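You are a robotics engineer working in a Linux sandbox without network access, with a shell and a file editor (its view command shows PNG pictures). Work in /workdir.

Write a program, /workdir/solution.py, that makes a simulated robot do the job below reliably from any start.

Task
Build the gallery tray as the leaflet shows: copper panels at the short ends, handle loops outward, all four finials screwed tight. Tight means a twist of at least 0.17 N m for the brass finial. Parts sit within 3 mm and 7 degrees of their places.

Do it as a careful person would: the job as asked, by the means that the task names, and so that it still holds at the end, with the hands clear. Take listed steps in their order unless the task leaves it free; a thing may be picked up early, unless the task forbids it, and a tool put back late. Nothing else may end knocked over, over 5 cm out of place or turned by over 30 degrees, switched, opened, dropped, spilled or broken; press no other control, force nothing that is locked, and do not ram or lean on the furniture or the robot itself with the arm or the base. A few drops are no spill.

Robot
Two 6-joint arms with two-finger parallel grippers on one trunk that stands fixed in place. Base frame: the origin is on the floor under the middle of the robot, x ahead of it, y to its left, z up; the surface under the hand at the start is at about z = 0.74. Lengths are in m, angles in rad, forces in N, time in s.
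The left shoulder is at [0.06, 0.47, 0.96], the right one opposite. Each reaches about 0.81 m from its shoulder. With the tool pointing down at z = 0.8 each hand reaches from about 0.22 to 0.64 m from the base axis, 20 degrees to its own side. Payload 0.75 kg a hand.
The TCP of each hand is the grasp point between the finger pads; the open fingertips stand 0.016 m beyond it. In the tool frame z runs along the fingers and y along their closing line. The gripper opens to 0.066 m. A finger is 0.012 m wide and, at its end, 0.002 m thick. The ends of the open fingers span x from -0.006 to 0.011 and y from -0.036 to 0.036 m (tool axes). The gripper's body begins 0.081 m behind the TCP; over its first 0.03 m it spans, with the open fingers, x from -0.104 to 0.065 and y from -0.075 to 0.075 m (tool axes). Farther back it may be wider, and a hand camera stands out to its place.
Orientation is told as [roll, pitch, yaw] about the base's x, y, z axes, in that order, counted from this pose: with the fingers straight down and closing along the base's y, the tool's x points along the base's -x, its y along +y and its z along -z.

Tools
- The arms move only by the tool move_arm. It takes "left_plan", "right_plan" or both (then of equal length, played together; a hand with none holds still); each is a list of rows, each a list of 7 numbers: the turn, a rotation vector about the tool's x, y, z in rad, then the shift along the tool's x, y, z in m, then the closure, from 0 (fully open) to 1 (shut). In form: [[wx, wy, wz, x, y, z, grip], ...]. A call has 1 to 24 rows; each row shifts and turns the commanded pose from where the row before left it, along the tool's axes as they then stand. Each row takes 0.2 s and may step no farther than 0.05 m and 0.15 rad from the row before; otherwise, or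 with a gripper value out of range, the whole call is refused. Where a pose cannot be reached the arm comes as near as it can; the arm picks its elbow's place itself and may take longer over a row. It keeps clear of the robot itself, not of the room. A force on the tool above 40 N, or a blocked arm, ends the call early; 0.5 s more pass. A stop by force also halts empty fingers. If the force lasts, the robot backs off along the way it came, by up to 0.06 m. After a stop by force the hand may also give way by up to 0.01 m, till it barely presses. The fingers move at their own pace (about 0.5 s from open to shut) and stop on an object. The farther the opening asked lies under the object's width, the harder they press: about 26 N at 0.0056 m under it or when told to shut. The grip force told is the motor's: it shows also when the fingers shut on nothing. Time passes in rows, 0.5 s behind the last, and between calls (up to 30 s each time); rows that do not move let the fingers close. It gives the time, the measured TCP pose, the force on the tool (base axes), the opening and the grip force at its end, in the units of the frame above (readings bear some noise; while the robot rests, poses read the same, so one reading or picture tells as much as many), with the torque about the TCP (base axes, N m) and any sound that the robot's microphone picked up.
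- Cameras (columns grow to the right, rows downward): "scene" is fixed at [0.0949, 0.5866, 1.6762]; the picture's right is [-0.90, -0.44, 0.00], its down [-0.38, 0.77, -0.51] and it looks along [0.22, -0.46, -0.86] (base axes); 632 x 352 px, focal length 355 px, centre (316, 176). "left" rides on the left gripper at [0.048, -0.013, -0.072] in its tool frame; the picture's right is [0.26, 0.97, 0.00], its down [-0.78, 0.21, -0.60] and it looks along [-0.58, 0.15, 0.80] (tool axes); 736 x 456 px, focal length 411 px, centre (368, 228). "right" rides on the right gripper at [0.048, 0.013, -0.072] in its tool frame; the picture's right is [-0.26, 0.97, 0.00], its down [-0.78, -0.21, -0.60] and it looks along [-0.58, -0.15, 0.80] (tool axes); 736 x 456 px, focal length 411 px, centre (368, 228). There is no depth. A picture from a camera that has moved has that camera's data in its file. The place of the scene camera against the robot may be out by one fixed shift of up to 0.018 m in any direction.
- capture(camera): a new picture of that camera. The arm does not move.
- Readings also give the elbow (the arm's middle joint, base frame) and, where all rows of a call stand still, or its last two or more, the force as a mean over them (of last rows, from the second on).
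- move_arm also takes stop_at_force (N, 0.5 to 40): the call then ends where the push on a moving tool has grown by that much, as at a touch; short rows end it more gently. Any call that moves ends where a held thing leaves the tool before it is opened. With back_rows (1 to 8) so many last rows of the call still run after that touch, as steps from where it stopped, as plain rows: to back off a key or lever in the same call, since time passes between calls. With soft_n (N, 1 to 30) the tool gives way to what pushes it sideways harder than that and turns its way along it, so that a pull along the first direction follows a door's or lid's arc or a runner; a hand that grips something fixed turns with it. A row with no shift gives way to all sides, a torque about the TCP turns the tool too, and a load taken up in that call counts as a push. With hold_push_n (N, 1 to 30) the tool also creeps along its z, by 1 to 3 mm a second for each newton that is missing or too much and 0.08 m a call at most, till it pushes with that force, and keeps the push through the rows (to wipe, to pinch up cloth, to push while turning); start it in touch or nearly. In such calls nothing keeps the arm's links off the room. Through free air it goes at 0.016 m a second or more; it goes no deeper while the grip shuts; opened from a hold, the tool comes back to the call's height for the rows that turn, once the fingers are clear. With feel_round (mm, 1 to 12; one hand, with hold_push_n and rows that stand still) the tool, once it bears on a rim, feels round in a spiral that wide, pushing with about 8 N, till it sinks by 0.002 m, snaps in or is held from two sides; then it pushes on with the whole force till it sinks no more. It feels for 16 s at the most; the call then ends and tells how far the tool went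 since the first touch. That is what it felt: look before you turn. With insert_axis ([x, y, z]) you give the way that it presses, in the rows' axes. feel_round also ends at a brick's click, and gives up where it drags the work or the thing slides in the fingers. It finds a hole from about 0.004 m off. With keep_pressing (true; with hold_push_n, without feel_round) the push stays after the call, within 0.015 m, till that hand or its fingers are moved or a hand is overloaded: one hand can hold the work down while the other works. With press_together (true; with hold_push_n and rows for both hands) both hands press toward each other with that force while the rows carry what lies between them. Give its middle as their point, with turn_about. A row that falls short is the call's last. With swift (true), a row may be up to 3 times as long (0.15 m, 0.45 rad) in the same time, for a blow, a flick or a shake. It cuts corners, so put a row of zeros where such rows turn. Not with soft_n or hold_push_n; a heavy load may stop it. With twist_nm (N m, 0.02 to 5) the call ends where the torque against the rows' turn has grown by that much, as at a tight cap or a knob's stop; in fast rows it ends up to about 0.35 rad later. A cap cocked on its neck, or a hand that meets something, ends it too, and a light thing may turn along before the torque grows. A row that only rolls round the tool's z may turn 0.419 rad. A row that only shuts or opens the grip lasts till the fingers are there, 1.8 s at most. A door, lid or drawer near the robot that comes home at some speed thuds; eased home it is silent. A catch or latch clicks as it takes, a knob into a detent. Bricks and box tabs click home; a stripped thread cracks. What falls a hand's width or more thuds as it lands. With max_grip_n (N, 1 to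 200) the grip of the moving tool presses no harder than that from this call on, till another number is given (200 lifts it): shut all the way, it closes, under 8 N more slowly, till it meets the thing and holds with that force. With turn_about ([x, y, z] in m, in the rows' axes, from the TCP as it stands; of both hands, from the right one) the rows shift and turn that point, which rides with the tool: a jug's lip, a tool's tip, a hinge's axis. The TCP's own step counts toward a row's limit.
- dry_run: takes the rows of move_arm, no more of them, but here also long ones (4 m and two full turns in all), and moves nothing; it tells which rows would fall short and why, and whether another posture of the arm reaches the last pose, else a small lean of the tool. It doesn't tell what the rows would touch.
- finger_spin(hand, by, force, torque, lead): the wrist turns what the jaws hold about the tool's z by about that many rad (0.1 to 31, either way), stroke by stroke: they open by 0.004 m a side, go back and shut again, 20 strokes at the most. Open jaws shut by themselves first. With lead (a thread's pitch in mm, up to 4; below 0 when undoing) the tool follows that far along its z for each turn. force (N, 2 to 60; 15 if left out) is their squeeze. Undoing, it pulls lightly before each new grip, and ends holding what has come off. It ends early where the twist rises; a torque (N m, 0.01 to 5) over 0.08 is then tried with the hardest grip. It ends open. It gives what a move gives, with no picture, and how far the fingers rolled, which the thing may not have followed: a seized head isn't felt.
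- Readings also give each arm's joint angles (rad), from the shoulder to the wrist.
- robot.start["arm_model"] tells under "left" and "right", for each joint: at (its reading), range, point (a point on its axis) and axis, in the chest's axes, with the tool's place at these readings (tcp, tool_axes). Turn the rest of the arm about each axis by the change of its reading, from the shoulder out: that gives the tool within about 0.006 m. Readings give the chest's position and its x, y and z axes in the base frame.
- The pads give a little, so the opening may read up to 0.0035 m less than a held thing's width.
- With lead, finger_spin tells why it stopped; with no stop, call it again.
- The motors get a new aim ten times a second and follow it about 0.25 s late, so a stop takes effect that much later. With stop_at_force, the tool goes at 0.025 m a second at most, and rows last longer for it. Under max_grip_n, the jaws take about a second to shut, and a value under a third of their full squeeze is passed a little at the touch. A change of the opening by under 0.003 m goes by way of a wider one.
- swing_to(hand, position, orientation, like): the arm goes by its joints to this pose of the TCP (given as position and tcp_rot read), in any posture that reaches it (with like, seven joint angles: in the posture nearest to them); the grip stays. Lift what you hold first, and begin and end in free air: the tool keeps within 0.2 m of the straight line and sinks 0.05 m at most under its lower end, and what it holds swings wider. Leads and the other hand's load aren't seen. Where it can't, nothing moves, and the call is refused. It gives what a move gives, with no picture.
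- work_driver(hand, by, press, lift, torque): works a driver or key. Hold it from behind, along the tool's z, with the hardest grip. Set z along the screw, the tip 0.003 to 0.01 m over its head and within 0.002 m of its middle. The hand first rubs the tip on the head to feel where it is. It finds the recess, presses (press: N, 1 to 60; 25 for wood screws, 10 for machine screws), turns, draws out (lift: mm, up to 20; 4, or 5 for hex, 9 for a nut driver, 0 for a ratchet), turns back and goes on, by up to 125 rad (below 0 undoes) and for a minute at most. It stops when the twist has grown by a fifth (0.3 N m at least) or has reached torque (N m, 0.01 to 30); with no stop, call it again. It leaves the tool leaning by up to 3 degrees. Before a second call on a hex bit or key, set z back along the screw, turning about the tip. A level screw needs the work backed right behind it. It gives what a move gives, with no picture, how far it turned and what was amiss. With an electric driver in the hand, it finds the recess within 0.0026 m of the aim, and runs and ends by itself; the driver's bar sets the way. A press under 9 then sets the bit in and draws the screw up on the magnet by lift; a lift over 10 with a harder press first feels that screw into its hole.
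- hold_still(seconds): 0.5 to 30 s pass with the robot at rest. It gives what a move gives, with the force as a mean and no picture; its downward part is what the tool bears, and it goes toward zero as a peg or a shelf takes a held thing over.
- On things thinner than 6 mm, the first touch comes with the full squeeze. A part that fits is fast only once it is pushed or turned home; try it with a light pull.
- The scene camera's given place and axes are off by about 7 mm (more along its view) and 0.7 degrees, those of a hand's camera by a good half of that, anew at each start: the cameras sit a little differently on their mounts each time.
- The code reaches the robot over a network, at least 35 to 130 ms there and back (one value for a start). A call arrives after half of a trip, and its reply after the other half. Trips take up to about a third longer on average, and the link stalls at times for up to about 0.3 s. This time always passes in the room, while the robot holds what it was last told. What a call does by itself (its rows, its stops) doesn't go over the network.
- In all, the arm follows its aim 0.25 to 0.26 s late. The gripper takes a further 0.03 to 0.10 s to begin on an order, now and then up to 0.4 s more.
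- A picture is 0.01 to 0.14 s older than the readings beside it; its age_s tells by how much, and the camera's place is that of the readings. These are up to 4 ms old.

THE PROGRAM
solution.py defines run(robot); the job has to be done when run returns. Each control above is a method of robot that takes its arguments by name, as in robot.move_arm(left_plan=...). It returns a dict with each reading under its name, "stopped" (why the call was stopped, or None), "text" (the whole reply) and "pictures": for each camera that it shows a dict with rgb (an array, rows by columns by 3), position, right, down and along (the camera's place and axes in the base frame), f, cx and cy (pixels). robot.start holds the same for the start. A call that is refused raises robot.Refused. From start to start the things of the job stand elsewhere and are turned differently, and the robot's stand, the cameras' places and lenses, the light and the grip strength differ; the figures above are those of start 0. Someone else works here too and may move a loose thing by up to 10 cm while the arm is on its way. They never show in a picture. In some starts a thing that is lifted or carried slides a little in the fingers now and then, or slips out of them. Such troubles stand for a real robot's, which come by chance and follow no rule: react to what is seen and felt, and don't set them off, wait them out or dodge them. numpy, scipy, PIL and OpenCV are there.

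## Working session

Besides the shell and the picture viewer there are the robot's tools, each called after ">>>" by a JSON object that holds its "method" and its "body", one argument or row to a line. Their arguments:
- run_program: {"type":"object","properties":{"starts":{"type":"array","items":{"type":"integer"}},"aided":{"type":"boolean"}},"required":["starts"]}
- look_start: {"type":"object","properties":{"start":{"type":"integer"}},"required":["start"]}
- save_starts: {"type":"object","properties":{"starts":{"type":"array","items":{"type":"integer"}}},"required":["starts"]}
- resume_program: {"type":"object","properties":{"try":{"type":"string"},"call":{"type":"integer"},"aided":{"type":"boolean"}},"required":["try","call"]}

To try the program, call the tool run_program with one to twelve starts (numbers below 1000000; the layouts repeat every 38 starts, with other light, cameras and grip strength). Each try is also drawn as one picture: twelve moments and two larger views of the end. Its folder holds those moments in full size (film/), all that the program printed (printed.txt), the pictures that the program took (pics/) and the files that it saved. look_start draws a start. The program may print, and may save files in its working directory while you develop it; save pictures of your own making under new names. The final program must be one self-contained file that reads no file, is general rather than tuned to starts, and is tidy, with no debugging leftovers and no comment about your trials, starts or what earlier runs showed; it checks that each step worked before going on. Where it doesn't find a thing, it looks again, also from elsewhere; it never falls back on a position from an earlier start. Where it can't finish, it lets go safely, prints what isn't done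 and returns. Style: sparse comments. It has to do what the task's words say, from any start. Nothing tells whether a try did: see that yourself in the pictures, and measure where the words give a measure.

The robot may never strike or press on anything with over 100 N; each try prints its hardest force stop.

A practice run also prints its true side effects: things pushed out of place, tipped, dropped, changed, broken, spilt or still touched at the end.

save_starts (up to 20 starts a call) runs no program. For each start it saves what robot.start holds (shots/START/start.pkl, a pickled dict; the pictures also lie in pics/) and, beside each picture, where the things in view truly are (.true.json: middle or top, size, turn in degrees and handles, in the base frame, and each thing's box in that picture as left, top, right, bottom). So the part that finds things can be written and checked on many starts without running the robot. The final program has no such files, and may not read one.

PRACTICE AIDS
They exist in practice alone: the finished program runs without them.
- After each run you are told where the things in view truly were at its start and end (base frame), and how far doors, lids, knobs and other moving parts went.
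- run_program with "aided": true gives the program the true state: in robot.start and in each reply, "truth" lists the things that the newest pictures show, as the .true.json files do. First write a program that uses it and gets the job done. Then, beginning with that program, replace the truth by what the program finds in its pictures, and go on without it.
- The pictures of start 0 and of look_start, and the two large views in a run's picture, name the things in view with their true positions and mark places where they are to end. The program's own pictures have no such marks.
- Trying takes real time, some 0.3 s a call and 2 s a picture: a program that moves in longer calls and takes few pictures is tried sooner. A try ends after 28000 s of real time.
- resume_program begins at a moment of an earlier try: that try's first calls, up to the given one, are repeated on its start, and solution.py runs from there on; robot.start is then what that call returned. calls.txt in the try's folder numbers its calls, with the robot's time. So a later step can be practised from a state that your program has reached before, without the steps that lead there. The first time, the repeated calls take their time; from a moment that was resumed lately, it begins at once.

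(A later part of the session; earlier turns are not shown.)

```bash
cd /workdir; cat src/40_calib.py src/45_scene.py src/50_plan.py
```

```text
# ---------------------------------------------------------------- self-calibration on the tray's inlay

def tray_guesses(pic, count=3):
    grey = pic.rgb.min(2)
    ground = cv2.morphologyEx(grey, cv2.MORPH_OPEN, np.ones((7, 7), np.uint8))
    paper = cv2.dilate(ground, np.ones((25, 25), np.uint8)) > 150
    metal = cv2.blur((pic.colours["brass"] | pic.colours["copper"]).astype(np.float32), (15, 15)) > 0.3
    lines = ((grey.astype(int) - ground > 35) & (ground < 90) & ~paper & ~metal).astype(np.float32)
    cell, half, middle = 0.002, np.array([0.3, 0.4]), np.array([0.43, 0])
    seen = pic.from_above(cv2.blur(lines, (3, 3)), shift(*middle, TABLE + FLOOR), half, cell)
    seen = cv2.GaussianBlur(seen, (0, 0), 2) - 0.5 * cv2.GaussianBlur(seen, (0, 0), 8)
    found = []
    for yaw in np.arange(0, PI, 6 * DEG):
        stamp = np.zeros((125, 125), np.float32)
        at = np.round(apply(flat(0, 0, 0, yaw), TRAY.inlay[:, :3])[:, :2] / cell).astype(int) + 62
        stamp[at[:, 1], at[:, 0]] = 1 + (np.abs(TRAY.inlay[:, 3:5]).max(1) > 0.9999)
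        _, score, _, where = cv2.minMaxLoc(cv2.filter2D(seen, -1, stamp, borderType=cv2.BORDER_CONSTANT))
        found.append((score, flat(*(middle - half + np.array(where) * cell), TABLE + FLOOR, yaw)))
    return [T for _, T in sorted(found, key=lambda f: -f[0])[:count]]


def find_inlay(pic, guess=None):
    """A fit of the bare tray that is free in all six ways, or None. The wrist may be far from its readings."""
    def starts():
        if guess is not None:
            yield guess, (3,)
            yield guess, (16, 10, 6, 4)
        other = copy(pic)
        for error in sorted(grid(*[range(-140, 141, 70)] * 2, [0]), key=norm):
            other.q = pic.q + np.r_[0, 0, 0, error]
            other.place()
            for T in tray_guesses(other):
                yield pic.camera @ other.to_camera @ T, (16, 12, 9, 6, 4)

    best, free = None, np.array([0.2] * 3 + [0.05] * 3)
    for tries, (T, radii) in enumerate(starts()):
        T = Fit(pic, T, TRAY.border, T, free, radii).pose
        fit = Fit(pic, T, TRAY.inlay, T, free)
        if fit.count > (best.count if best else 230) and fit.match > 0.6:
            best = fit
        if best and best.match > 0.8 - 0.005 * tries:
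            break
    return best


class Calibration:
    """Joint offsets, feet and camera mounts of both arms, from views of the tray."""

    SPREAD = np.array([0.03, 0.012, 0.025, 0.06, 0.05, 0.07] + [0.007, 0.007, 1e-5] + [0.004] * 3
                      + [0.0045] * 3 + [0.005] * 3)
    NOISE = np.diag([0.0007] * 3 + [0.0002] * 3) ** 2

    def __init__(self, arms):
        self.arms, self.views = arms, []
        self.x = np.zeros(36)
        self.cost = 0.0

    def tray(self, x=None, place=-1):
        px, py, yaw = (self.x if x is None else x)[36:].reshape(-1, 3)[place]
        return flat(px, py, TABLE + FLOOR, yaw)

    def solve(self, views, x):
        prior = 1 / np.r_[self.SPREAD, self.SPREAD, np.full(len(x) - 36, 100.0)] ** 2
        for _ in range(4):
            H, g, cost = np.diag(prior), -prior * x, prior @ x ** 2
            for arm, q, T, weight, place in views:
                own = np.arange(18) + 18 * self.arms.index(arm)

                def miss(y):
                    arm.calibrate(y[own])
                    return untwist(inv(arm.true_pose(q) @ arm.eye @ T) @ self.tray(y, place))

                r, J = miss(x), np.zeros((6, len(x)))
                for i in [*own, *range(36 + 3 * place, 39 + 3 * place)]:
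                    J[:, i] = (miss(x + 1e-5 * (np.arange(len(x)) == i)) - r) / 1e-5
                H += J.T @ weight @ J
                g -= J.T @ weight @ r
                cost += r @ weight @ r
            step = np.linalg.solve(H, g)
            x, cost = x + step, cost - step @ g
            if np.abs(step).max() < 0.002:
                break
        return x, cost

    def add(self, pic):
        found = find_inlay(pic, self.tray() if self.views else None)
        if found is None:
            return False
        half_turn = flat(0, 0, 0, PI * (found.pose[1, 0] < 0))
        seen, count = found.pose @ half_turn, len(self.views)
        turn = np.kron(np.eye(2), half_turn[:3, :3])
        weight = inv(0.1 * turn @ inv(found.information) @ turn + self.NOISE)
        options = [self.x] * bool(self.views) + [np.r_[self.x, seen[:2, 3], yaw_of(seen)]]
        for x in options:  # the second option: the tray has been moved
            views = self.views + [(pic.arm, pic.q, pic.to_camera @ seen, weight, (len(x) - 39) // 3)]
            x, cost = self.solve(views, x)
            if cost < self.cost + 50:
                self.views, self.x, self.cost = views, x, cost
                break
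        for i, arm in enumerate(self.arms):
            arm.calibrate(self.x[18 * i:18 * i + 18])
        return len(self.views) > count


def view_pose(arm, target, distance, yaw, tilt, roll=0, row=170):
    """A tool pose whose camera sees the target between the open fingers, at that picture row."""
    T = tool((0, 0, 0), yaw, tilt, roll)
    ray = np.array([0, (row - 228) / 411, 1])
    T[:3, 3] = target - apply(T @ arm.eye, distance * ray / norm(ray))
    return T


def calibration_poses(arm, centre):
    """Views of the tray over a wide range of the wrist's joints."""
    heading = np.arctan2(*(centre - arm.shoulder)[1::-1])
    options = []
    for yaw, tilt, roll, distance in itertools.product(range(-160, 161, 20), range(-35, 36, 10), range(-30, 31, 15),
                                                       (0.23, 0.28)):
        T = view_pose(arm, centre, distance, heading + yaw * DEG, tilt * DEG, roll * DEG)
        if T[2, 3] > TABLE + 0.125 and T[0, 3] < centre[0] + 0.06 and arm.reaches(T, 0.01):
            options.append((arm.motors(T), tilt, T))
    wanted = [(0, 0.8, 0), (0.4, 1.5, 0.6), (-0.4, 1.0, 1.3), (0.3, 1.1, 2.2), (-0.3, 1.6, 0.3), (0.4, 0.9, -0.5),
              (-0.3, 1.4, -1.3), (0, 1.0, -2.2)]
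    return [min(options, key=lambda o: norm((o[0][3:] - w) * [1, 1, 1.5]) + 0.012 * max(0, -o[1]))[2] for w in wanted]


# ---------------------------------------------------------------- what stands where

def slot(x, y, z, yaw=0):
    return flat(x * MM, y * MM, z * MM, yaw * DEG)


# The places in the tray's frame, in the leaflet's order.
SLOTS = {POST: [slot(x, y, 0) for x, y in STUDS],
         BRASS: [slot(x, y, 0) for x in (-62.5, 62.5) for y in (-62.5, 62.5)],
         COPPER: [slot(x, 0, 0, 90) for x in (-125, 125)],
         RAIL: [slot(0, y, 40) for y in (-62.5, 62.5)],
         HANDLE: [slot(125 * s, 0, 40, -90 * s) for s in (1, -1)],
         FINIAL: [slot(x, y, 53) for x, y in STUDS if x]}
PANELS = BRASS, COPPER
IN_RACK = shift(z=TABLE + 0.012)
LYING = pose(rot_x(PI / 2), (0, 0, 0.0015))
RESTS = {POST: [shift(), pose(rot_y(PI / 2), (0, 0, 0.01))], BRASS: [LYING], COPPER: [LYING], RAIL: [shift()],
         HANDLE: [shift()], FINIAL: [shift(), pose(rot_y(PI / 2), (0, 0, 0.012))]}
PLATFORM = [box(300, 700, 0, 836, -120), box(100, 100, 0, 870, 65, 470), box(100, 100, 0, 870, 65, -470)]


def leaflet_box(T, width=210):
    return T @ pose(rot_y(30 * DEG)) @ shift(0.1, 0, 0.1), np.array([100, width, 200]) * MM


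def find_leaflet(pics, tray):
    """The middle of the leaflet's lower edge: behind it the pictures show paper, before it none."""
    cell, half, middle = 0.005, np.array([0.2, 0.55]), tray[:2, 3] + [0.3, 0]
    paper, seen = (sum(pic.from_above((pic.clear & (pic.colours["paper"] | all_)).astype(np.float32),
                                      shift(*middle, TABLE), half, cell) for pic in pics) for all_ in (False, True))
    share = (paper - 0.4 * seen) / (seen + 0.3)
    cells, found = grid(range(-260, 261, 5), range(-260, 261, 5), [0])[:, [1, 0, 2]], []
    for yaw in np.arange(-40, 41, 2) * DEG:
        x, y, _ = (cells @ rot_z(yaw)).T.reshape(3, 105, 105)
        stamp = (np.abs(x) < 0.025) * (np.abs(y) < 0.245) * np.where((x > 0) & (np.abs(y) < 0.21), 1.0, -1.0)
        _, score, _, where = cv2.minMaxLoc(cv2.filter2D(share, -1, stamp, borderType=cv2.BORDER_CONSTANT))
        found.append((score / np.abs(stamp).sum(), flat(*(middle - half + np.array(where) * cell), TABLE, yaw)))
    score, T = max(found, key=lambda f: f[0])
    return T if score > 0.17 else None


def clearance(points, radii, boxes):
    """The smallest gap between some balls and some boxes, up to 3 cm."""
    if not boxes:
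        return 0.03
    middle = (points.max(0) + points.min(0)) / 2
    local, half = in_boxes(middle[None], boxes)
    near = norm(np.maximum(np.abs(local) - half, 0), axis=2)[:, 0] < (norm(points - middle, axis=1) + radii).max() + 0.03
    if not near.any():
        return 0.03
    local, half = in_boxes(points, list(itertools.compress(boxes, near)))
    return min(0.03, (norm(np.maximum(np.abs(local) - half, 0), axis=2) - radii).min())


def support(pics, shape, T):
    """How well all pictures agree that a part stands at T."""
    edges, marks, score, weight = shape.edges[shape.edges[:, 12] == 0], shape.marks_at(T), 0, 0.3
    for pic in pics:
        seen = pic.shows(apply(T, marks)).mean() ** 2 * min(1, 0.3 / apart(pic.camera, T)) ** 2
        if seen > 0.1:
            colour = colour_scores(pic, T[None], shape, marks)[0]
            score += seen * colour * (colour + edge_scores(pic, T[None], edges, 1.5)[0])
            weight += seen
    return score / weight


class Part:
    def __init__(self, shape, T):
        self.shape, self.pose, self.slot = shape, T, None

    @property
    def middle(self):
        return apply(self.pose, self.shape.middle)


class Scene:
    def __init__(self, tray):
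        self.tray, self.parts, self.rack = tray, [], []
        self.footing = apply(tray, TRAY.corners)
        self.leaflet = leaflet_box(shift(tray[0, 3] + 0.18, 0, TABLE), 700)

    def boxes(self, *without):
        parts = [b for part in self.parts if part not in without for b in part.shape.solid(part.pose)]
        return [self.leaflet] + self.rack + parts + (TRAY not in without) * TRAY.solid(self.tray)

    def loose(self, shape):
        return [part for part in self.parts if part.shape is shape and part.slot is None]

    def missing(self, shape):
        return len(SLOTS[shape]) - sum(part.shape is shape for part in self.parts)

    def open_slots(self, shape):
        return [S for S in SLOTS[shape] if not any(part.slot is S for part in self.parts)]

    def over_tray(self, points):
        return (np.abs(apply(inv(self.tray), points)[..., :2]) < TRAY.half[:2]).all(-1)

    def on_table(self, points):
        """Whether the points lie among the places where things have stood."""
        hull = cv2.convexHull((self.footing[:, :2] / MM).astype(np.float32))
        return all(cv2.pointPolygonTest(hull, (p[:2] / MM).tolist(), True) > -10 for p in points)

    def riders(self):
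        return [part for part in self.parts if self.over_tray(part.middle)]

    def move_tray(self, T):
        for part in self.riders():
            part.pose = T @ inv(self.tray) @ part.pose
        self.tray = T

    def gather(self, pics, sightings):
        """Adds the missing parts from sightings (shape, fit), the best borne out first."""
        rated = [(support(pics, shape, fit.pose) + fit.match * fit.seen / 2, shape, fit.pose) for shape, fit in sightings]
        for score, shape, T in sorted(rated, key=lambda r: -r[0]):
            inside = apply(T, np.vstack([shape.marks, shape.edges[::4, :3]]))
            if score > 0.7 and self.missing(shape) and clearance(inside, 0, self.boxes(TRAY)[len(self.rack) + 1:]) > 0.001:
                self.parts.append(Part(shape, T))
                self.footing = np.vstack([self.footing, apply(T, shape.corners)])
                self.parts[-1].score = score  # DEV

    def sight(self, pic, shape, rest):
        def allowed(middles):
            return (self.over_tray(middles) == on_tray) & ~pic.hidden(middles, [self.leaflet])

        on_tray = abs(shape.heights(rest)[0] - TABLE - FLOOR - 0.001 * (shape is FINIAL)) < 0.0015
        return [(shape, fit) for fit in detect(pic, shape, rest, self.boxes(), allowed)]

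    def find_rack(self):
        panels = [part.pose for part in self.parts if part.shape in PANELS]
        if panels:
            T = panels[0]
            x, y, _ = apply(inv(T), [P[:3, 3] for P in panels]).T / MM
            self.rack = [(T @ B, half) for B, half in [box(36, np.ptp(y) / 2 + 20, -12, 10, x.mean(), y.mean())]]


# ---------------------------------------------------------------- planning

TRAVEL_HEIGHT = TABLE + 0.105
DETOUR = 3.0


@cache
def hand_balls(gap, side):
    """Balls that fill the hand, in the tool frame: centres and radii."""
    finger = [(x, 15.5, z, 12) for x in (-2, 12) for z in (-38, -52, -66)]
    for u, v in itertools.product(np.linspace(0, 1, 10) ** 1.3, np.linspace(0, 1, 5)):
        tip, root = np.array([8 - 9.5 * v, 1, 15.7, 1.1]), np.array([8 - 33 * v, 11.5 + 3 * v, -29 - 11 * v, 9.5])
        finger.append(tip + u * (root - tip))
    body = [(x, y, -87, 16) for x in (-26, -10, 6) for y in np.linspace(-62, 62, 7)]
    body += [(x, 0, -118, 27) for x in (-95, -65, -35)] + [(0, 0, z, 45) for z in (-140, -190)]
    body += [(53, -15 * side, -80, 12), (40, -15 * side, -100, 12)]
    balls = np.vstack([(np.array(finger) + [0, gap / 2 / MM, 0, 0]) * [1, s, 1, 1] for s in (1, -1)] + [body]) * MM
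    return balls[:, :3], balls[:, 3]


class Grip:
    """The ways to hold a shape across its y, with the fingertips at the height tip.

    On the way down to its seat it has to find a hole or groove at each of the heights entries; sway helps it to.
    """

    def __init__(self, width, spare, tip, offsets, tilts, entries, sway, yaws=(0,)):
        self.width, self.opening = width * MM, (width + 2 * spare) * MM
        self.entries, self.sway = np.array(entries) * MM, sway * MM
        self.balls = {side: [np.concatenate(column) for column in zip(hand_balls(self.opening, side),
                                                                      hand_balls(self.width, side))] for side in (1, -1)}
        self.poses, self.tilts, self.costs = [], [], []
        for x, yaw, tilt in itertools.product(offsets, yaws, tilts):
            c, s = np.cos(tilt * DEG), abs(np.sin(tilt * DEG))
            self.poses.append(tool(np.array([x, 0, tip + 5.25 * s + 4 * c]) * MM, yaw, tilt * DEG)
                              @ shift(-0.00325 * min(1, 3 * s), 0, -0.0125))
            self.tilts.append(tilt)
            self.costs.append((tilt / 35) ** 2 + (x / 40) ** 2)


PANEL_GRIP = Grip(3, 9, 19, (-30, -15, 0, 15, 30), (-30, -20, -10, 0, 10, 20, 30, 38, 45), [40], 1.0)
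GRIPS = {POST: Grip(20, 8, 20, [0], (-45, -30, -20, -10, 0, 10, 20, 30, 38, 45), [65, 38], 1.3),
         BRASS: PANEL_GRIP, COPPER: PANEL_GRIP,
         RAIL: Grip(22, 7, 1.5, range(-100, 101, 20), (-20, 0, 15, 30, 45), [25, 7.5], 1.3),
         HANDLE: Grip(24, 6, 4, (-15, 0, 15), (-20, -10, 0, 10, 20, 30, 40), [16, 9], 1.0, (0, PI)),
         FINIAL: Grip(23, 7, 3.5, [0], (-45, -30, -15, 0, 15, 30, 45, 55), [12], 1.0)}
TABLE_TOP = box(1000, 1000, 0, TABLE / MM - 3)


def hover(T, drop):
    """The pose over T at which a thing that hangs down by drop passes over everything."""
    return shift(z=max(0.02, TRAVEL_HEIGHT + drop - T[2, 3])) @ T


def pose_cost(arm, T, balls, boxes):
    """How awkward a pose of the hand is; infinite if it is out of reach or too close to something."""
    if not arm.reaches(T):
        return np.inf
    (centres, radii), q = balls, arm.motors(T)
    room = clearance(apply(T, centres), radii, boxes)
    own = clearance(apply(forward(arm.shoulder, q), centres), radii, PLATFORM)
    if min(room, own, clearance(apply(T, centres), radii - 0.01, PLATFORM), clearance(apply(T, centres), radii, [TABLE_TOP])) < 0.002:
        return np.inf
    cramped = sum(max(0, 1 - gap / 0.01) ** 2 for gap in (room, own))
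    return 3 * cramped + max(0, (arm.stretch(T) - 0.55) / 0.03) ** 2 + 0.3 * q[3] ** 2 + (q[5] / 3) ** 4 + 0.05 / q[4] ** 2


def grip_costs(arms, shape, T, boxes, upright=False):
    """The cost of each arm, grip and like pose for a part at T."""
    grip = GRIPS[shape]
    costs = np.full((len(arms), len(grip.poses), len(shape.alike)), np.inf)
    low = shape.heights(T)[0]
    for (j, G), (k, S) in itertools.product(enumerate(grip.poses), enumerate(shape.alike)):
        H = T @ S @ G
        if H[2, 2] < -0.55 and abs(H[2, 1]) < 0.3 and not (upright and grip.tilts[j]):
            for i, arm in enumerate(arms):
                if arm.reaches(hover(H, H[2, 3] - low)):
                    costs[i, j, k] = grip.costs[j] / 2 + pose_cost(arm, H, grip.balls[arm.side], boxes)
    return costs


class Move:
    """The best way to carry a part, given the costs of taking it and of setting it down at the pose to."""

    def __init__(self, arms, part, take, give, to, slot=None):
        total = take.min(2) + give.min(2)
        i, j = np.unravel_index(total.argmin(), total.shape)
        self.cost, self.arm, self.part, self.slot = total[i, j], arms[i], part, slot
        self.grasp, self.bound_for, self.slide = GRIPS[part.shape].poses[j], slot, None
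        self.turn, self.to = part.shape.alike[take[i, j].argmin()], to @ part.shape.alike[give[i, j].argmin()]


def free_cost(arm, T, boxes):
    centres, radii = hand_balls(OPEN, arm.side)
    return pose_cost(arm, T, (centres, radii + 0.01), boxes) if arm.reaches(T, 0.005) else np.inf


def view_of(arms, point, boxes, distance=0.28, near=None, turns=(0, 30, -30, 60, -60, 90, -90)):
    """An arm and a pose, turned like near if given, from which its camera looks down on a point; or None."""
    options = []
    for arm, turn, tilt, farther in itertools.product(arms, turns, range(-20, 41, 10), (0, 0.06)):
        heading = np.arctan2(*(point - arm.shoulder)[1::-1]) if near is None else yaw_of(near) + PI
        T = view_pose(arm, point, distance + farther, heading + turn * DEG, tilt * DEG, row=130)
        if T[2, 3] > TRAVEL_HEIGHT + 0.02:
            options.append((abs(tilt) / 10 + abs(turn) / 40 + 20 * farther + free_cost(arm, T, boxes), arm, T))
    cost, arm, T = min(options, key=lambda o: o[0], default=(np.inf, None, None))
    return (arm, T) if cost < np.inf else None
```

```bash
cd /workdir; cat src/60_job.py; cat dev/hooks.py dev/e13.py dev/off.py dev/ed.py dev/show.py
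```

```text
# ---------------------------------------------------------------- getting about and looking

def parked(arm):
    return tool((0.32, 0.48 * arm.side, 0.95))


class Workplace:
    def __init__(self, robot):
        self.robot = robot
        self.arms = [Arm(robot, "left"), Arm(robot, "right")]
        self.scene = None
        self.busy = None

    def rise(self, arm):
        """Straight up till the hand and its load are over everything, drawing in where the reach ends."""
        T = arm.true_pose(arm.goal)
        low = arm.part.shape.heights(T @ arm.hold)[0] if arm.part else T[2, 3] - 0.02
        if low < TRAVEL_HEIGHT - 0.005:
            top = hover(T, T[2, 3] - low)
            while arm.stretch(top) > REACH:
                top = shift(*0.01 * (arm.shoulder - top[:3, 3])[:2]) @ top
            arm.follow(arm.line(blend(T, top, 0.4), 0.01) + arm.line(top, 0.02, blend(T, top, 0.4)))
        if not arm.in_step:
            arm.get_in_step()

    def travel(self, arm, T):
        if self.busy not in (None, arm):
            self.travel(self.busy, parked(self.busy))
        self.busy = arm
        self.rise(arm)
        A = arm.true_pose(arm.goal)
        centres, radii = hand_balls(OPEN, arm.side)
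        if arm.part:
            load = apply(arm.hold, arm.part.shape.corners)
            centres, radii = np.vstack([centres, load]), np.r_[radii, np.zeros(len(load))]
        boxes = PLATFORM + (self.scene.boxes(arm.part) if self.scene else [])
        middle, ways = arm.true_pose((arm.motors(A) + arm.motors(T)) / 2), [arm.arc(A, T)]
        for inward, up in itertools.product((0, 0.15, 0.3), (0.03, 0.08)):
            via = shift(*inward * (arm.shoulder - middle[:3, 3])[:2], max(A[2, 3], T[2, 3]) - middle[2, 3] + up) @ middle
            if arm.reaches(via):
                ways.append(arm.arc(A, via) + arm.arc(via, T))
        arm.follow(max(ways, key=lambda way: min(0.015, *[clearance(apply(P, centres), radii, boxes) for P in way])
                       - 1e-4 * len(way)))

    def look_at(self, point, arms=None, **options):
        view = view_of(arms or self.arms, np.array(point), self.scene.boxes(), **options)
        if view:
            arm, T = view
            self.rise(arm)
            arm.spread(0 if arm.part else OPEN)
            self.travel(arm, T)
            return arm.look()

    def calibrate(self):
        for arm in self.arms:
            arm.get_in_step(parked(arm))
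        calibration, pics = Calibration(self.arms), []
        for arm in self.arms:
            for dx, dy in (0, 0), (0.04, -0.08), (0.04, 0.08), (-0.05, -0.08), (-0.05, 0.08), (0, -0.16), (0, 0.16):
                centre = calibration.tray()[:3, 3] if calibration.views else np.array([0.42, 0, TABLE])
                self.travel(arm, view_pose(arm, centre + [dx, dy, 0], 0.33, -arm.side * 70 * DEG, 20 * DEG, row=140))
                if calibration.add(arm.look()):
                    break
            else:
                raise Failed("the tray was not found")
            for T in calibration_poses(arm, calibration.tray()[:3, 3]):
                self.travel(arm, T)
                pics.append(arm.look())
                calibration.add(pics[-1])
        log('calibrated', len(calibration.views), calibration.cost, calibration.x[36:] * 1e3, calibration.x[:6] * 1e3, calibration.x[18:24] * 1e3)
        for pic in pics:
            pic.place()
        self.scene = Scene(calibration.tray())
        self.calx = calibration.x  # DEV
        return pics

    def sweep(self, points):
        """Pictures that together show the table round all these points."""
        pics, square = [], grid((-55, 55), (-55, 55), [0])
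        for point in points:
            if not any(norm(pic.camera[:3, 3] - point) < 0.36 and pic.shows(point + square).all()
                       for pic in pics):
                pic = self.look_at(point)
                if pic:
                    pics.append(pic)
                    yield pic

    def table_points(self):
        rows = [grid((-170, -50, 70, 190)[::1 - 2 * (i % 2)], [y], [10]) for i, y in enumerate(range(-480, 481, 120))]
        return np.vstack(rows) + self.scene.tray[:3, 3]

    def survey(self):
        pics = self.calibrate()
        scene = self.scene
        pics += filter(None, [self.look_at(scene.tray[:3, 3] + [0.22, y, 0], self.arms[1:], distance=0.4) for y in (0.1, -0.1)])
        leaflet = find_leaflet(pics, scene.tray)
        if leaflet is not None:
            scene.leaflet = leaflet_box(leaflet)
        close = list(self.sweep(p for p in self.table_points() if not scene.over_tray(p)))
        scene.gather(pics + close, [s for pic in close for shape in SLOTS
                                    for s in scene.sight(pic, shape, IN_RACK if shape in PANELS else shift(z=TABLE))])
        scene.find_rack()
        log('leaflet', None if leaflet is None else (leaflet[:2, 3] * 1e3, yaw_of(leaflet) / DEG), len(close), {s.name: scene.missing(s) for s in SLOTS})
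        pickle.dump(dict(tray=scene.tray, leaflet=scene.leaflet, rack=scene.rack, x=self.calx, parts=[(p.shape.name, p.pose, p.score) for p in scene.parts]), open('scene.pkl', 'wb'))  # DEV

# ---- dev hooks
import pickle, os, time, sys, re
np.set_printoptions(precision=1, suppress=True, linewidth=200)
_LOGF = open('log.txt', 'a', buffering=1)
CALLS = []; NOW = [0, 0]
def log(*a): print('[%d %ds p%d]' % (len(CALLS), NOW[0], NOW[1] - 1), *[('%.3g' % v if isinstance(v, (float, np.floating)) else v) for v in a], file=_LOGF)
class Rec:
    def __init__(s, robot):
        s._r = robot; s.start = robot.start; s.Refused = robot.Refused; s.f = open('calls.pkl', 'wb'); s.n = 0
        pickle.dump(robot.start, s.f)
    def __getattr__(s, k):
        def f(**kw):
            try: r = getattr(s._r, k)(**kw)
            except s.Refused as e:
                pickle.dump((k, kw, str(e)), s.f); s.f.flush(); log('REFUSED', k, e); raise
            c = dict(r); c['pictures'] = {n: {a: b for a, b in p.items() if a != 'rgb'} for n, p in r['pictures'].items()}
            CALLS.append(k); pickle.dump((k, kw, c), s.f); s.f.flush(); NOW[0] = r.get('time') or NOW[0]
            if r.get('truth'): s.truth = r['truth']
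            ex = {a: b for a, b in c.items() if not a.startswith(('left_', 'right_', 'chest', 'left joints', 'right joints')) and a not in ('pictures', 'truth', 'text', 'time', 'taken', 'stops so far') and b}
            if ex: log('  reply', k, ex)
            return r
        return f
_SHOTF = open('shots.pkl', 'wb'); _look = Arm.look
def _shot(arm):
    p = _look(arm); NOW[1] += 1
    pickle.dump(dict(tag=sys._getframe(1).f_code.co_name, h=arm.name, call=len(CALLS), camera=p.camera, tcp=p.tcp, gap=p.gap, q=p.q, hold=arm.hold, held=arm.part and arm.part.shape.name, truth=arm.robot.__dict__.get('truth'),
                     scene=JOB and JOB[0].scene and (JOB[0].scene.tray, [(q.shape.name, q.pose, q.slot is not None) for q in JOB[0].scene.parts if q is not arm.part])), _SHOTF); _SHOTF.flush(); return p
Arm.look = _shot
JOB = []; _init = Workplace.__init__
def _init2(self, robot): JOB.append(self); _init(self, Rec(robot))
Workplace.__init__ = _init2
def save_state(b):
    sc=b.scene
    pickle.dump(dict(tray=sc.tray,leaflet=sc.leaflet,rack=sc.rack,footing=sc.footing,x=b.calx,mounts=[a.mount for a in b.arms],busy=b.arms.index(b.busy),
        parts=[(p.shape.name,p.pose,None if p.slot is None else [S is p.slot for S in SLOTS[p.shape]].index(True)) for p in sc.parts]),open('state_%d.pkl'%len(CALLS),'wb'))
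def load_state(b,f):
    d=pickle.load(open(f,'rb'));sc=b.scene=Scene(d['tray']);sc.leaflet,sc.rack,sc.footing,b.calx=d['leaflet'],d['rack'],d['footing'],d['x'];SH={s.name:s for s in SLOTS}
    for i,a in enumerate(b.arms): a.mount=d['mounts'][i];a.calibrate(d['x'][18*i:18*i+18]);a.get_in_step()
    b.busy=b.arms[d['busy']]
    for n,T,k in d['parts']: sc.parts.append(Part(SH[n],T));sc.parts[-1].slot=None if k is None else SLOTS[SH[n]][k]
def log_move(b,m):
    G=GRIPS[m.part.shape];j=[g is m.grasp for g in G.poses].index(True)
    log('MOVE',m.part.shape.name,m.cost,m.arm.name,m.part.middle*1e3,m.to[:3,3]*1e3,G.tilts[j],round(m.grasp[0,3]*1e3),'RELAY'*(m.slot is None),m.slide and ('SLIDE',m.slide[0].name,(m.part.pose@m.slide[1])[:3,2]*10,round(m.slide[1][0,3]*1e3),m.slide[2]*1e3) or '')
START=int(os.getcwd().split('start')[-1].split('_')[0]) if 'start' in os.getcwd() else 0
def resume(robot, run, call):
    first = pickle.load(open('/workdir/runs/%s/calls.pkl' % run, 'rb'))
    robot.start = {**first, **robot.start, 'pictures': first['pictures'], 'arm_model': first['arm_model']}
    b = Builder(robot); load_state(b, '/workdir/runs/%s/state_%d.pkl' % (run, call)); b.last_seen = b.scene.tray[:3, 3]; return b
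def run(robot):
    import traceback
    b = Builder(robot)
    try:
        b.survey(); b.build()
        b.travel(b.busy, parked(b.busy))
    except Exception:
        log('CRASH', traceback.format_exc())
    log('END', {s.name: len(b.scene.open_slots(s)) for s in SLOTS if b.scene.open_slots(s)})
import pickle,sys,glob,os
exec(''.join(open(f).read() for f in sorted(glob.glob('/workdir/src/*.py'))))
np.set_printoptions(precision=2, suppress=True, linewidth=200)
class FakeArm:
    def __init__(s,name): s.name=name; s.side=1 if name=='left' else -1
    def true_pose(s,q): return s.tcp
    lens=410.9,np.array([367.5,227.5]),np.array([736,456])
def mkpic(s):
    a=FakeArm(s['h']);a.q=s['q'];a.gap=s['gap'];a.tcp=s['tcp'];a.eye=inv(s['tcp'])@s['camera'];a.cast=s.get('cast',np.zeros(2))
    p=Picture(dict(rgb=cv2.imdecode(s['png'],1) if 'png' in s else cv2.imread(s['file'])[:,:,::-1].copy(),f=410.9,cx=368,cy=228),a);p.tag=s['tag'];p.truth=s.get('truth');return p
def rect(p,F,half,cell,step=0.005):
    im=np.ascontiguousarray(p.from_above(p.rgb,F,half,cell)[:,:,::-1]); o=im.copy()
    for ax in (0,1):
        n=int(half[ax]/step)
        for k in range(-n,n+1):
            c=int(round((k*step+half[ax])/cell))
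            if ax==0: cv2.line(o,(c,0),(c,9999),(0,0,255),1); cv2.putText(im,'%g'%round(k*step*1e3,1),(c+1,10),0,.35,(255,255,0),1);cv2.putText(o,'%g'%round(k*step*1e3,1),(c+1,10),0,.35,(255,255,0),1)
            else: cv2.line(o,(0,c),(9999,c),(0,0,255),1); cv2.putText(im,'%g'%round(k*step*1e3,1),(0,c-1),0,.35,(255,255,0),1);cv2.putText(o,'%g'%round(k*step*1e3,1),(0,c-1),0,.35,(255,255,0),1)
    return cv2.addWeighted(im,.7,o,.3,0)
def hs(ims):
    H=max(i.shape[0] for i in ims); return np.hstack([np.pad(i,((0,H-i.shape[0]),(0,2),(0,0))) for i in ims])
def vs(ims):
    H=max(i.shape[1] for i in ims); return np.vstack([np.pad(i,((0,2),(0,H-i.shape[1]),(0,0))) for i in ims])
def ray(p,uv): d=p.camera[:3,:3]@np.r_[(np.array(uv)-p.centre)/p.f,1]; return p.camera[:3,3],d/norm(d)
def tri(obs):
    A=np.zeros((3,3));b=np.zeros(3)
    for p,uv in obs:
        o,d=ray(p,uv);M=np.eye(3)-np.outer(d,d);A+=M;b+=M@o
    X=np.linalg.solve(A,b);return X,[norm(np.cross(X-ray(p,uv)[0],ray(p,uv)[1]))*1e3 for p,uv in obs]
def onz(p,uv,z): o,d=ray(p,uv); return o+d*(z-o[2])/d[2]
def calls(run):
    f=open(run+'/calls.pkl','rb');o=[]
    while 1:
        try:o.append(pickle.load(f))
        except Exception:return o
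class FakeRobot:
    def __init__(s,start): s.start=start
def draw(p,T,edges,im=None,col=(0,0,255),sc=1):
    if im is None: im=cv2.resize(np.ascontiguousarray(p.rgb[:,:,::-1]),None,fx=sc,fy=sc,interpolation=cv2.INTER_CUBIC)
    for u in p.project(apply(inv(p.camera)@T,edges[:,:3])):
        if abs(u).max()<3000: cv2.circle(im,tuple(np.round(((u+.5)*sc-.5)*16).astype(int)),14,col,-1,cv2.LINE_AA,4)
    return im
SH={s.name:s for s in SLOTS}
def shots(run):
    f=open(run+'/shots.pkl','rb');o=[]
    while 1:
        try:o.append(pickle.load(f))
        except Exception:break
    F=sorted([g for g in glob.glob(run+'/pics/*.png') if 'scene' not in g and int(os.path.basename(g).split('_')[0])],key=lambda g:int(os.path.basename(g).split('_')[0]))
    for s,g in zip(o,F[-len(o):] if len(F)>len(o)+1 or os.path.exists(run+'/film.png') else F): s['file']=g
    return o
def log(*a): print(*a)
def load(run):
    d=pickle.load(open(run+'/scene.pkl','rb'));R=FakeRobot(pickle.load(open(run+'/calls.pkl','rb')));arms=[Arm(R,'left'),Arm(R,'right')]
    for i,a in enumerate(arms): a.calibrate(d['x'][18*i:18*i+18])
    sc=Scene(d['tray']);sc.leaflet=d['leaflet'];sc.rack=d['rack']
    for n,T,s in d['parts']: sc.parts.append(Part(SH[n],T));sc.parts[-1].score=s;sc.footing=np.vstack([sc.footing,apply(T,SH[n].corners)])
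    return arms,sc
def top(sc,truth=(),k=400):
    im=np.full((int(.7*k),int(1.4*k),3),255,np.uint8);px=lambda P:np.c_[(.7-P[:,1])*k,(.82-P[:,0])*k].astype(np.int32);C=grid(*[(-1000,1000)]*3)
    def bx(b,col): cv2.polylines(im,[cv2.convexHull(px(apply(b[0],C*b[1])))],True,col,1)
    for b in PLATFORM+sc.rack+TRAY.solid(sc.tray): bx(b,(90,90,90))
    T,h=sc.leaflet;cv2.polylines(im,[px(apply(T,[(-.1,h[1],-.1),(-.1,-h[1],-.1),(-.1,-h[1],.2),(-.1,h[1],.2)]))],True,(200,0,200),1)
    for p in sc.parts:
        for b in p.shape.solid(p.pose): bx(b,{'steel':(255,0,0),'brass':(0,160,200),'copper':(0,0,255),'wood':(0,60,100)}[p.shape.colour])
        cv2.putText(im,'%.1f'%getattr(p,'score',0),tuple(px(p.middle[None])[0]+[5,-3]),0,.3,(0,0,0),1)
    for t in truth: cv2.circle(im,tuple(px(np.array([t['centre']]))[0]),2,(0,200,0),-1)
    return im
def sub(f,*pairs):
    s=open(f).read()
    for a,b in zip(pairs[::2],pairs[1::2]):
        assert s.count(a)==1,(f,a,s.count(a)); s=s.replace(a,b)
    open(f,'w').write(s)
def cut(f,a,b,new):
    s=open(f).read();i=s.index(a);j=s.index(b,i+1) if b else len(s);open(f,'w').write(s[:i]+new+s[j:])
exec(open('dev/off.py').read())
ims=[];sc=float(os.environ.get('SC',1))
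for a in sys.argv[1:]:
    if not a.lstrip('-').isdigit(): S=shots(glob.glob('runs/*'+a)[-1]);continue
    s=S[int(a)];p=mkpic(s);im=np.ascontiguousarray(p.rgb[:,:,::-1])
    if s['scene'] and not os.environ.get('RAW'):
        W,P=s['scene'];L=[(TRAY,W,(255,0,255))]+[(SH[n],T,(0,0,255)) for n,T,_ in P]+([(SH[s['held']],p.tcp@s['hold'],(255,255,0))] if s['held'] else []);B=[b for sh,T,_ in L for b in sh.solid(T)]
        for sh,T,c in L:
            e=facing(p,T,sh.edges if c[0]!=255 or sh not in PANELS else np.vstack([sh.edges,sh.flowers]),B);e=e[p.at(p.clear,p.pixels(apply(T,e[:,:3])))];draw(p,T,e[::1 if c[1] else 2],im,c)
    cv2.putText(im,'%s %s %s'%(a,s['tag'],s['h']),(5,450),0,.6,(0,255,255),2);ims.append(cv2.resize(im,None,fx=sc,fy=sc,interpolation=cv2.INTER_AREA if sc<1 else cv2.INTER_CUBIC))
n=max(1,int(2.05/sc));cv2.imwrite('tmp/a.png',vs([hs(ims[i:i+n]) for i in range(0,len(ims),n)]))
```

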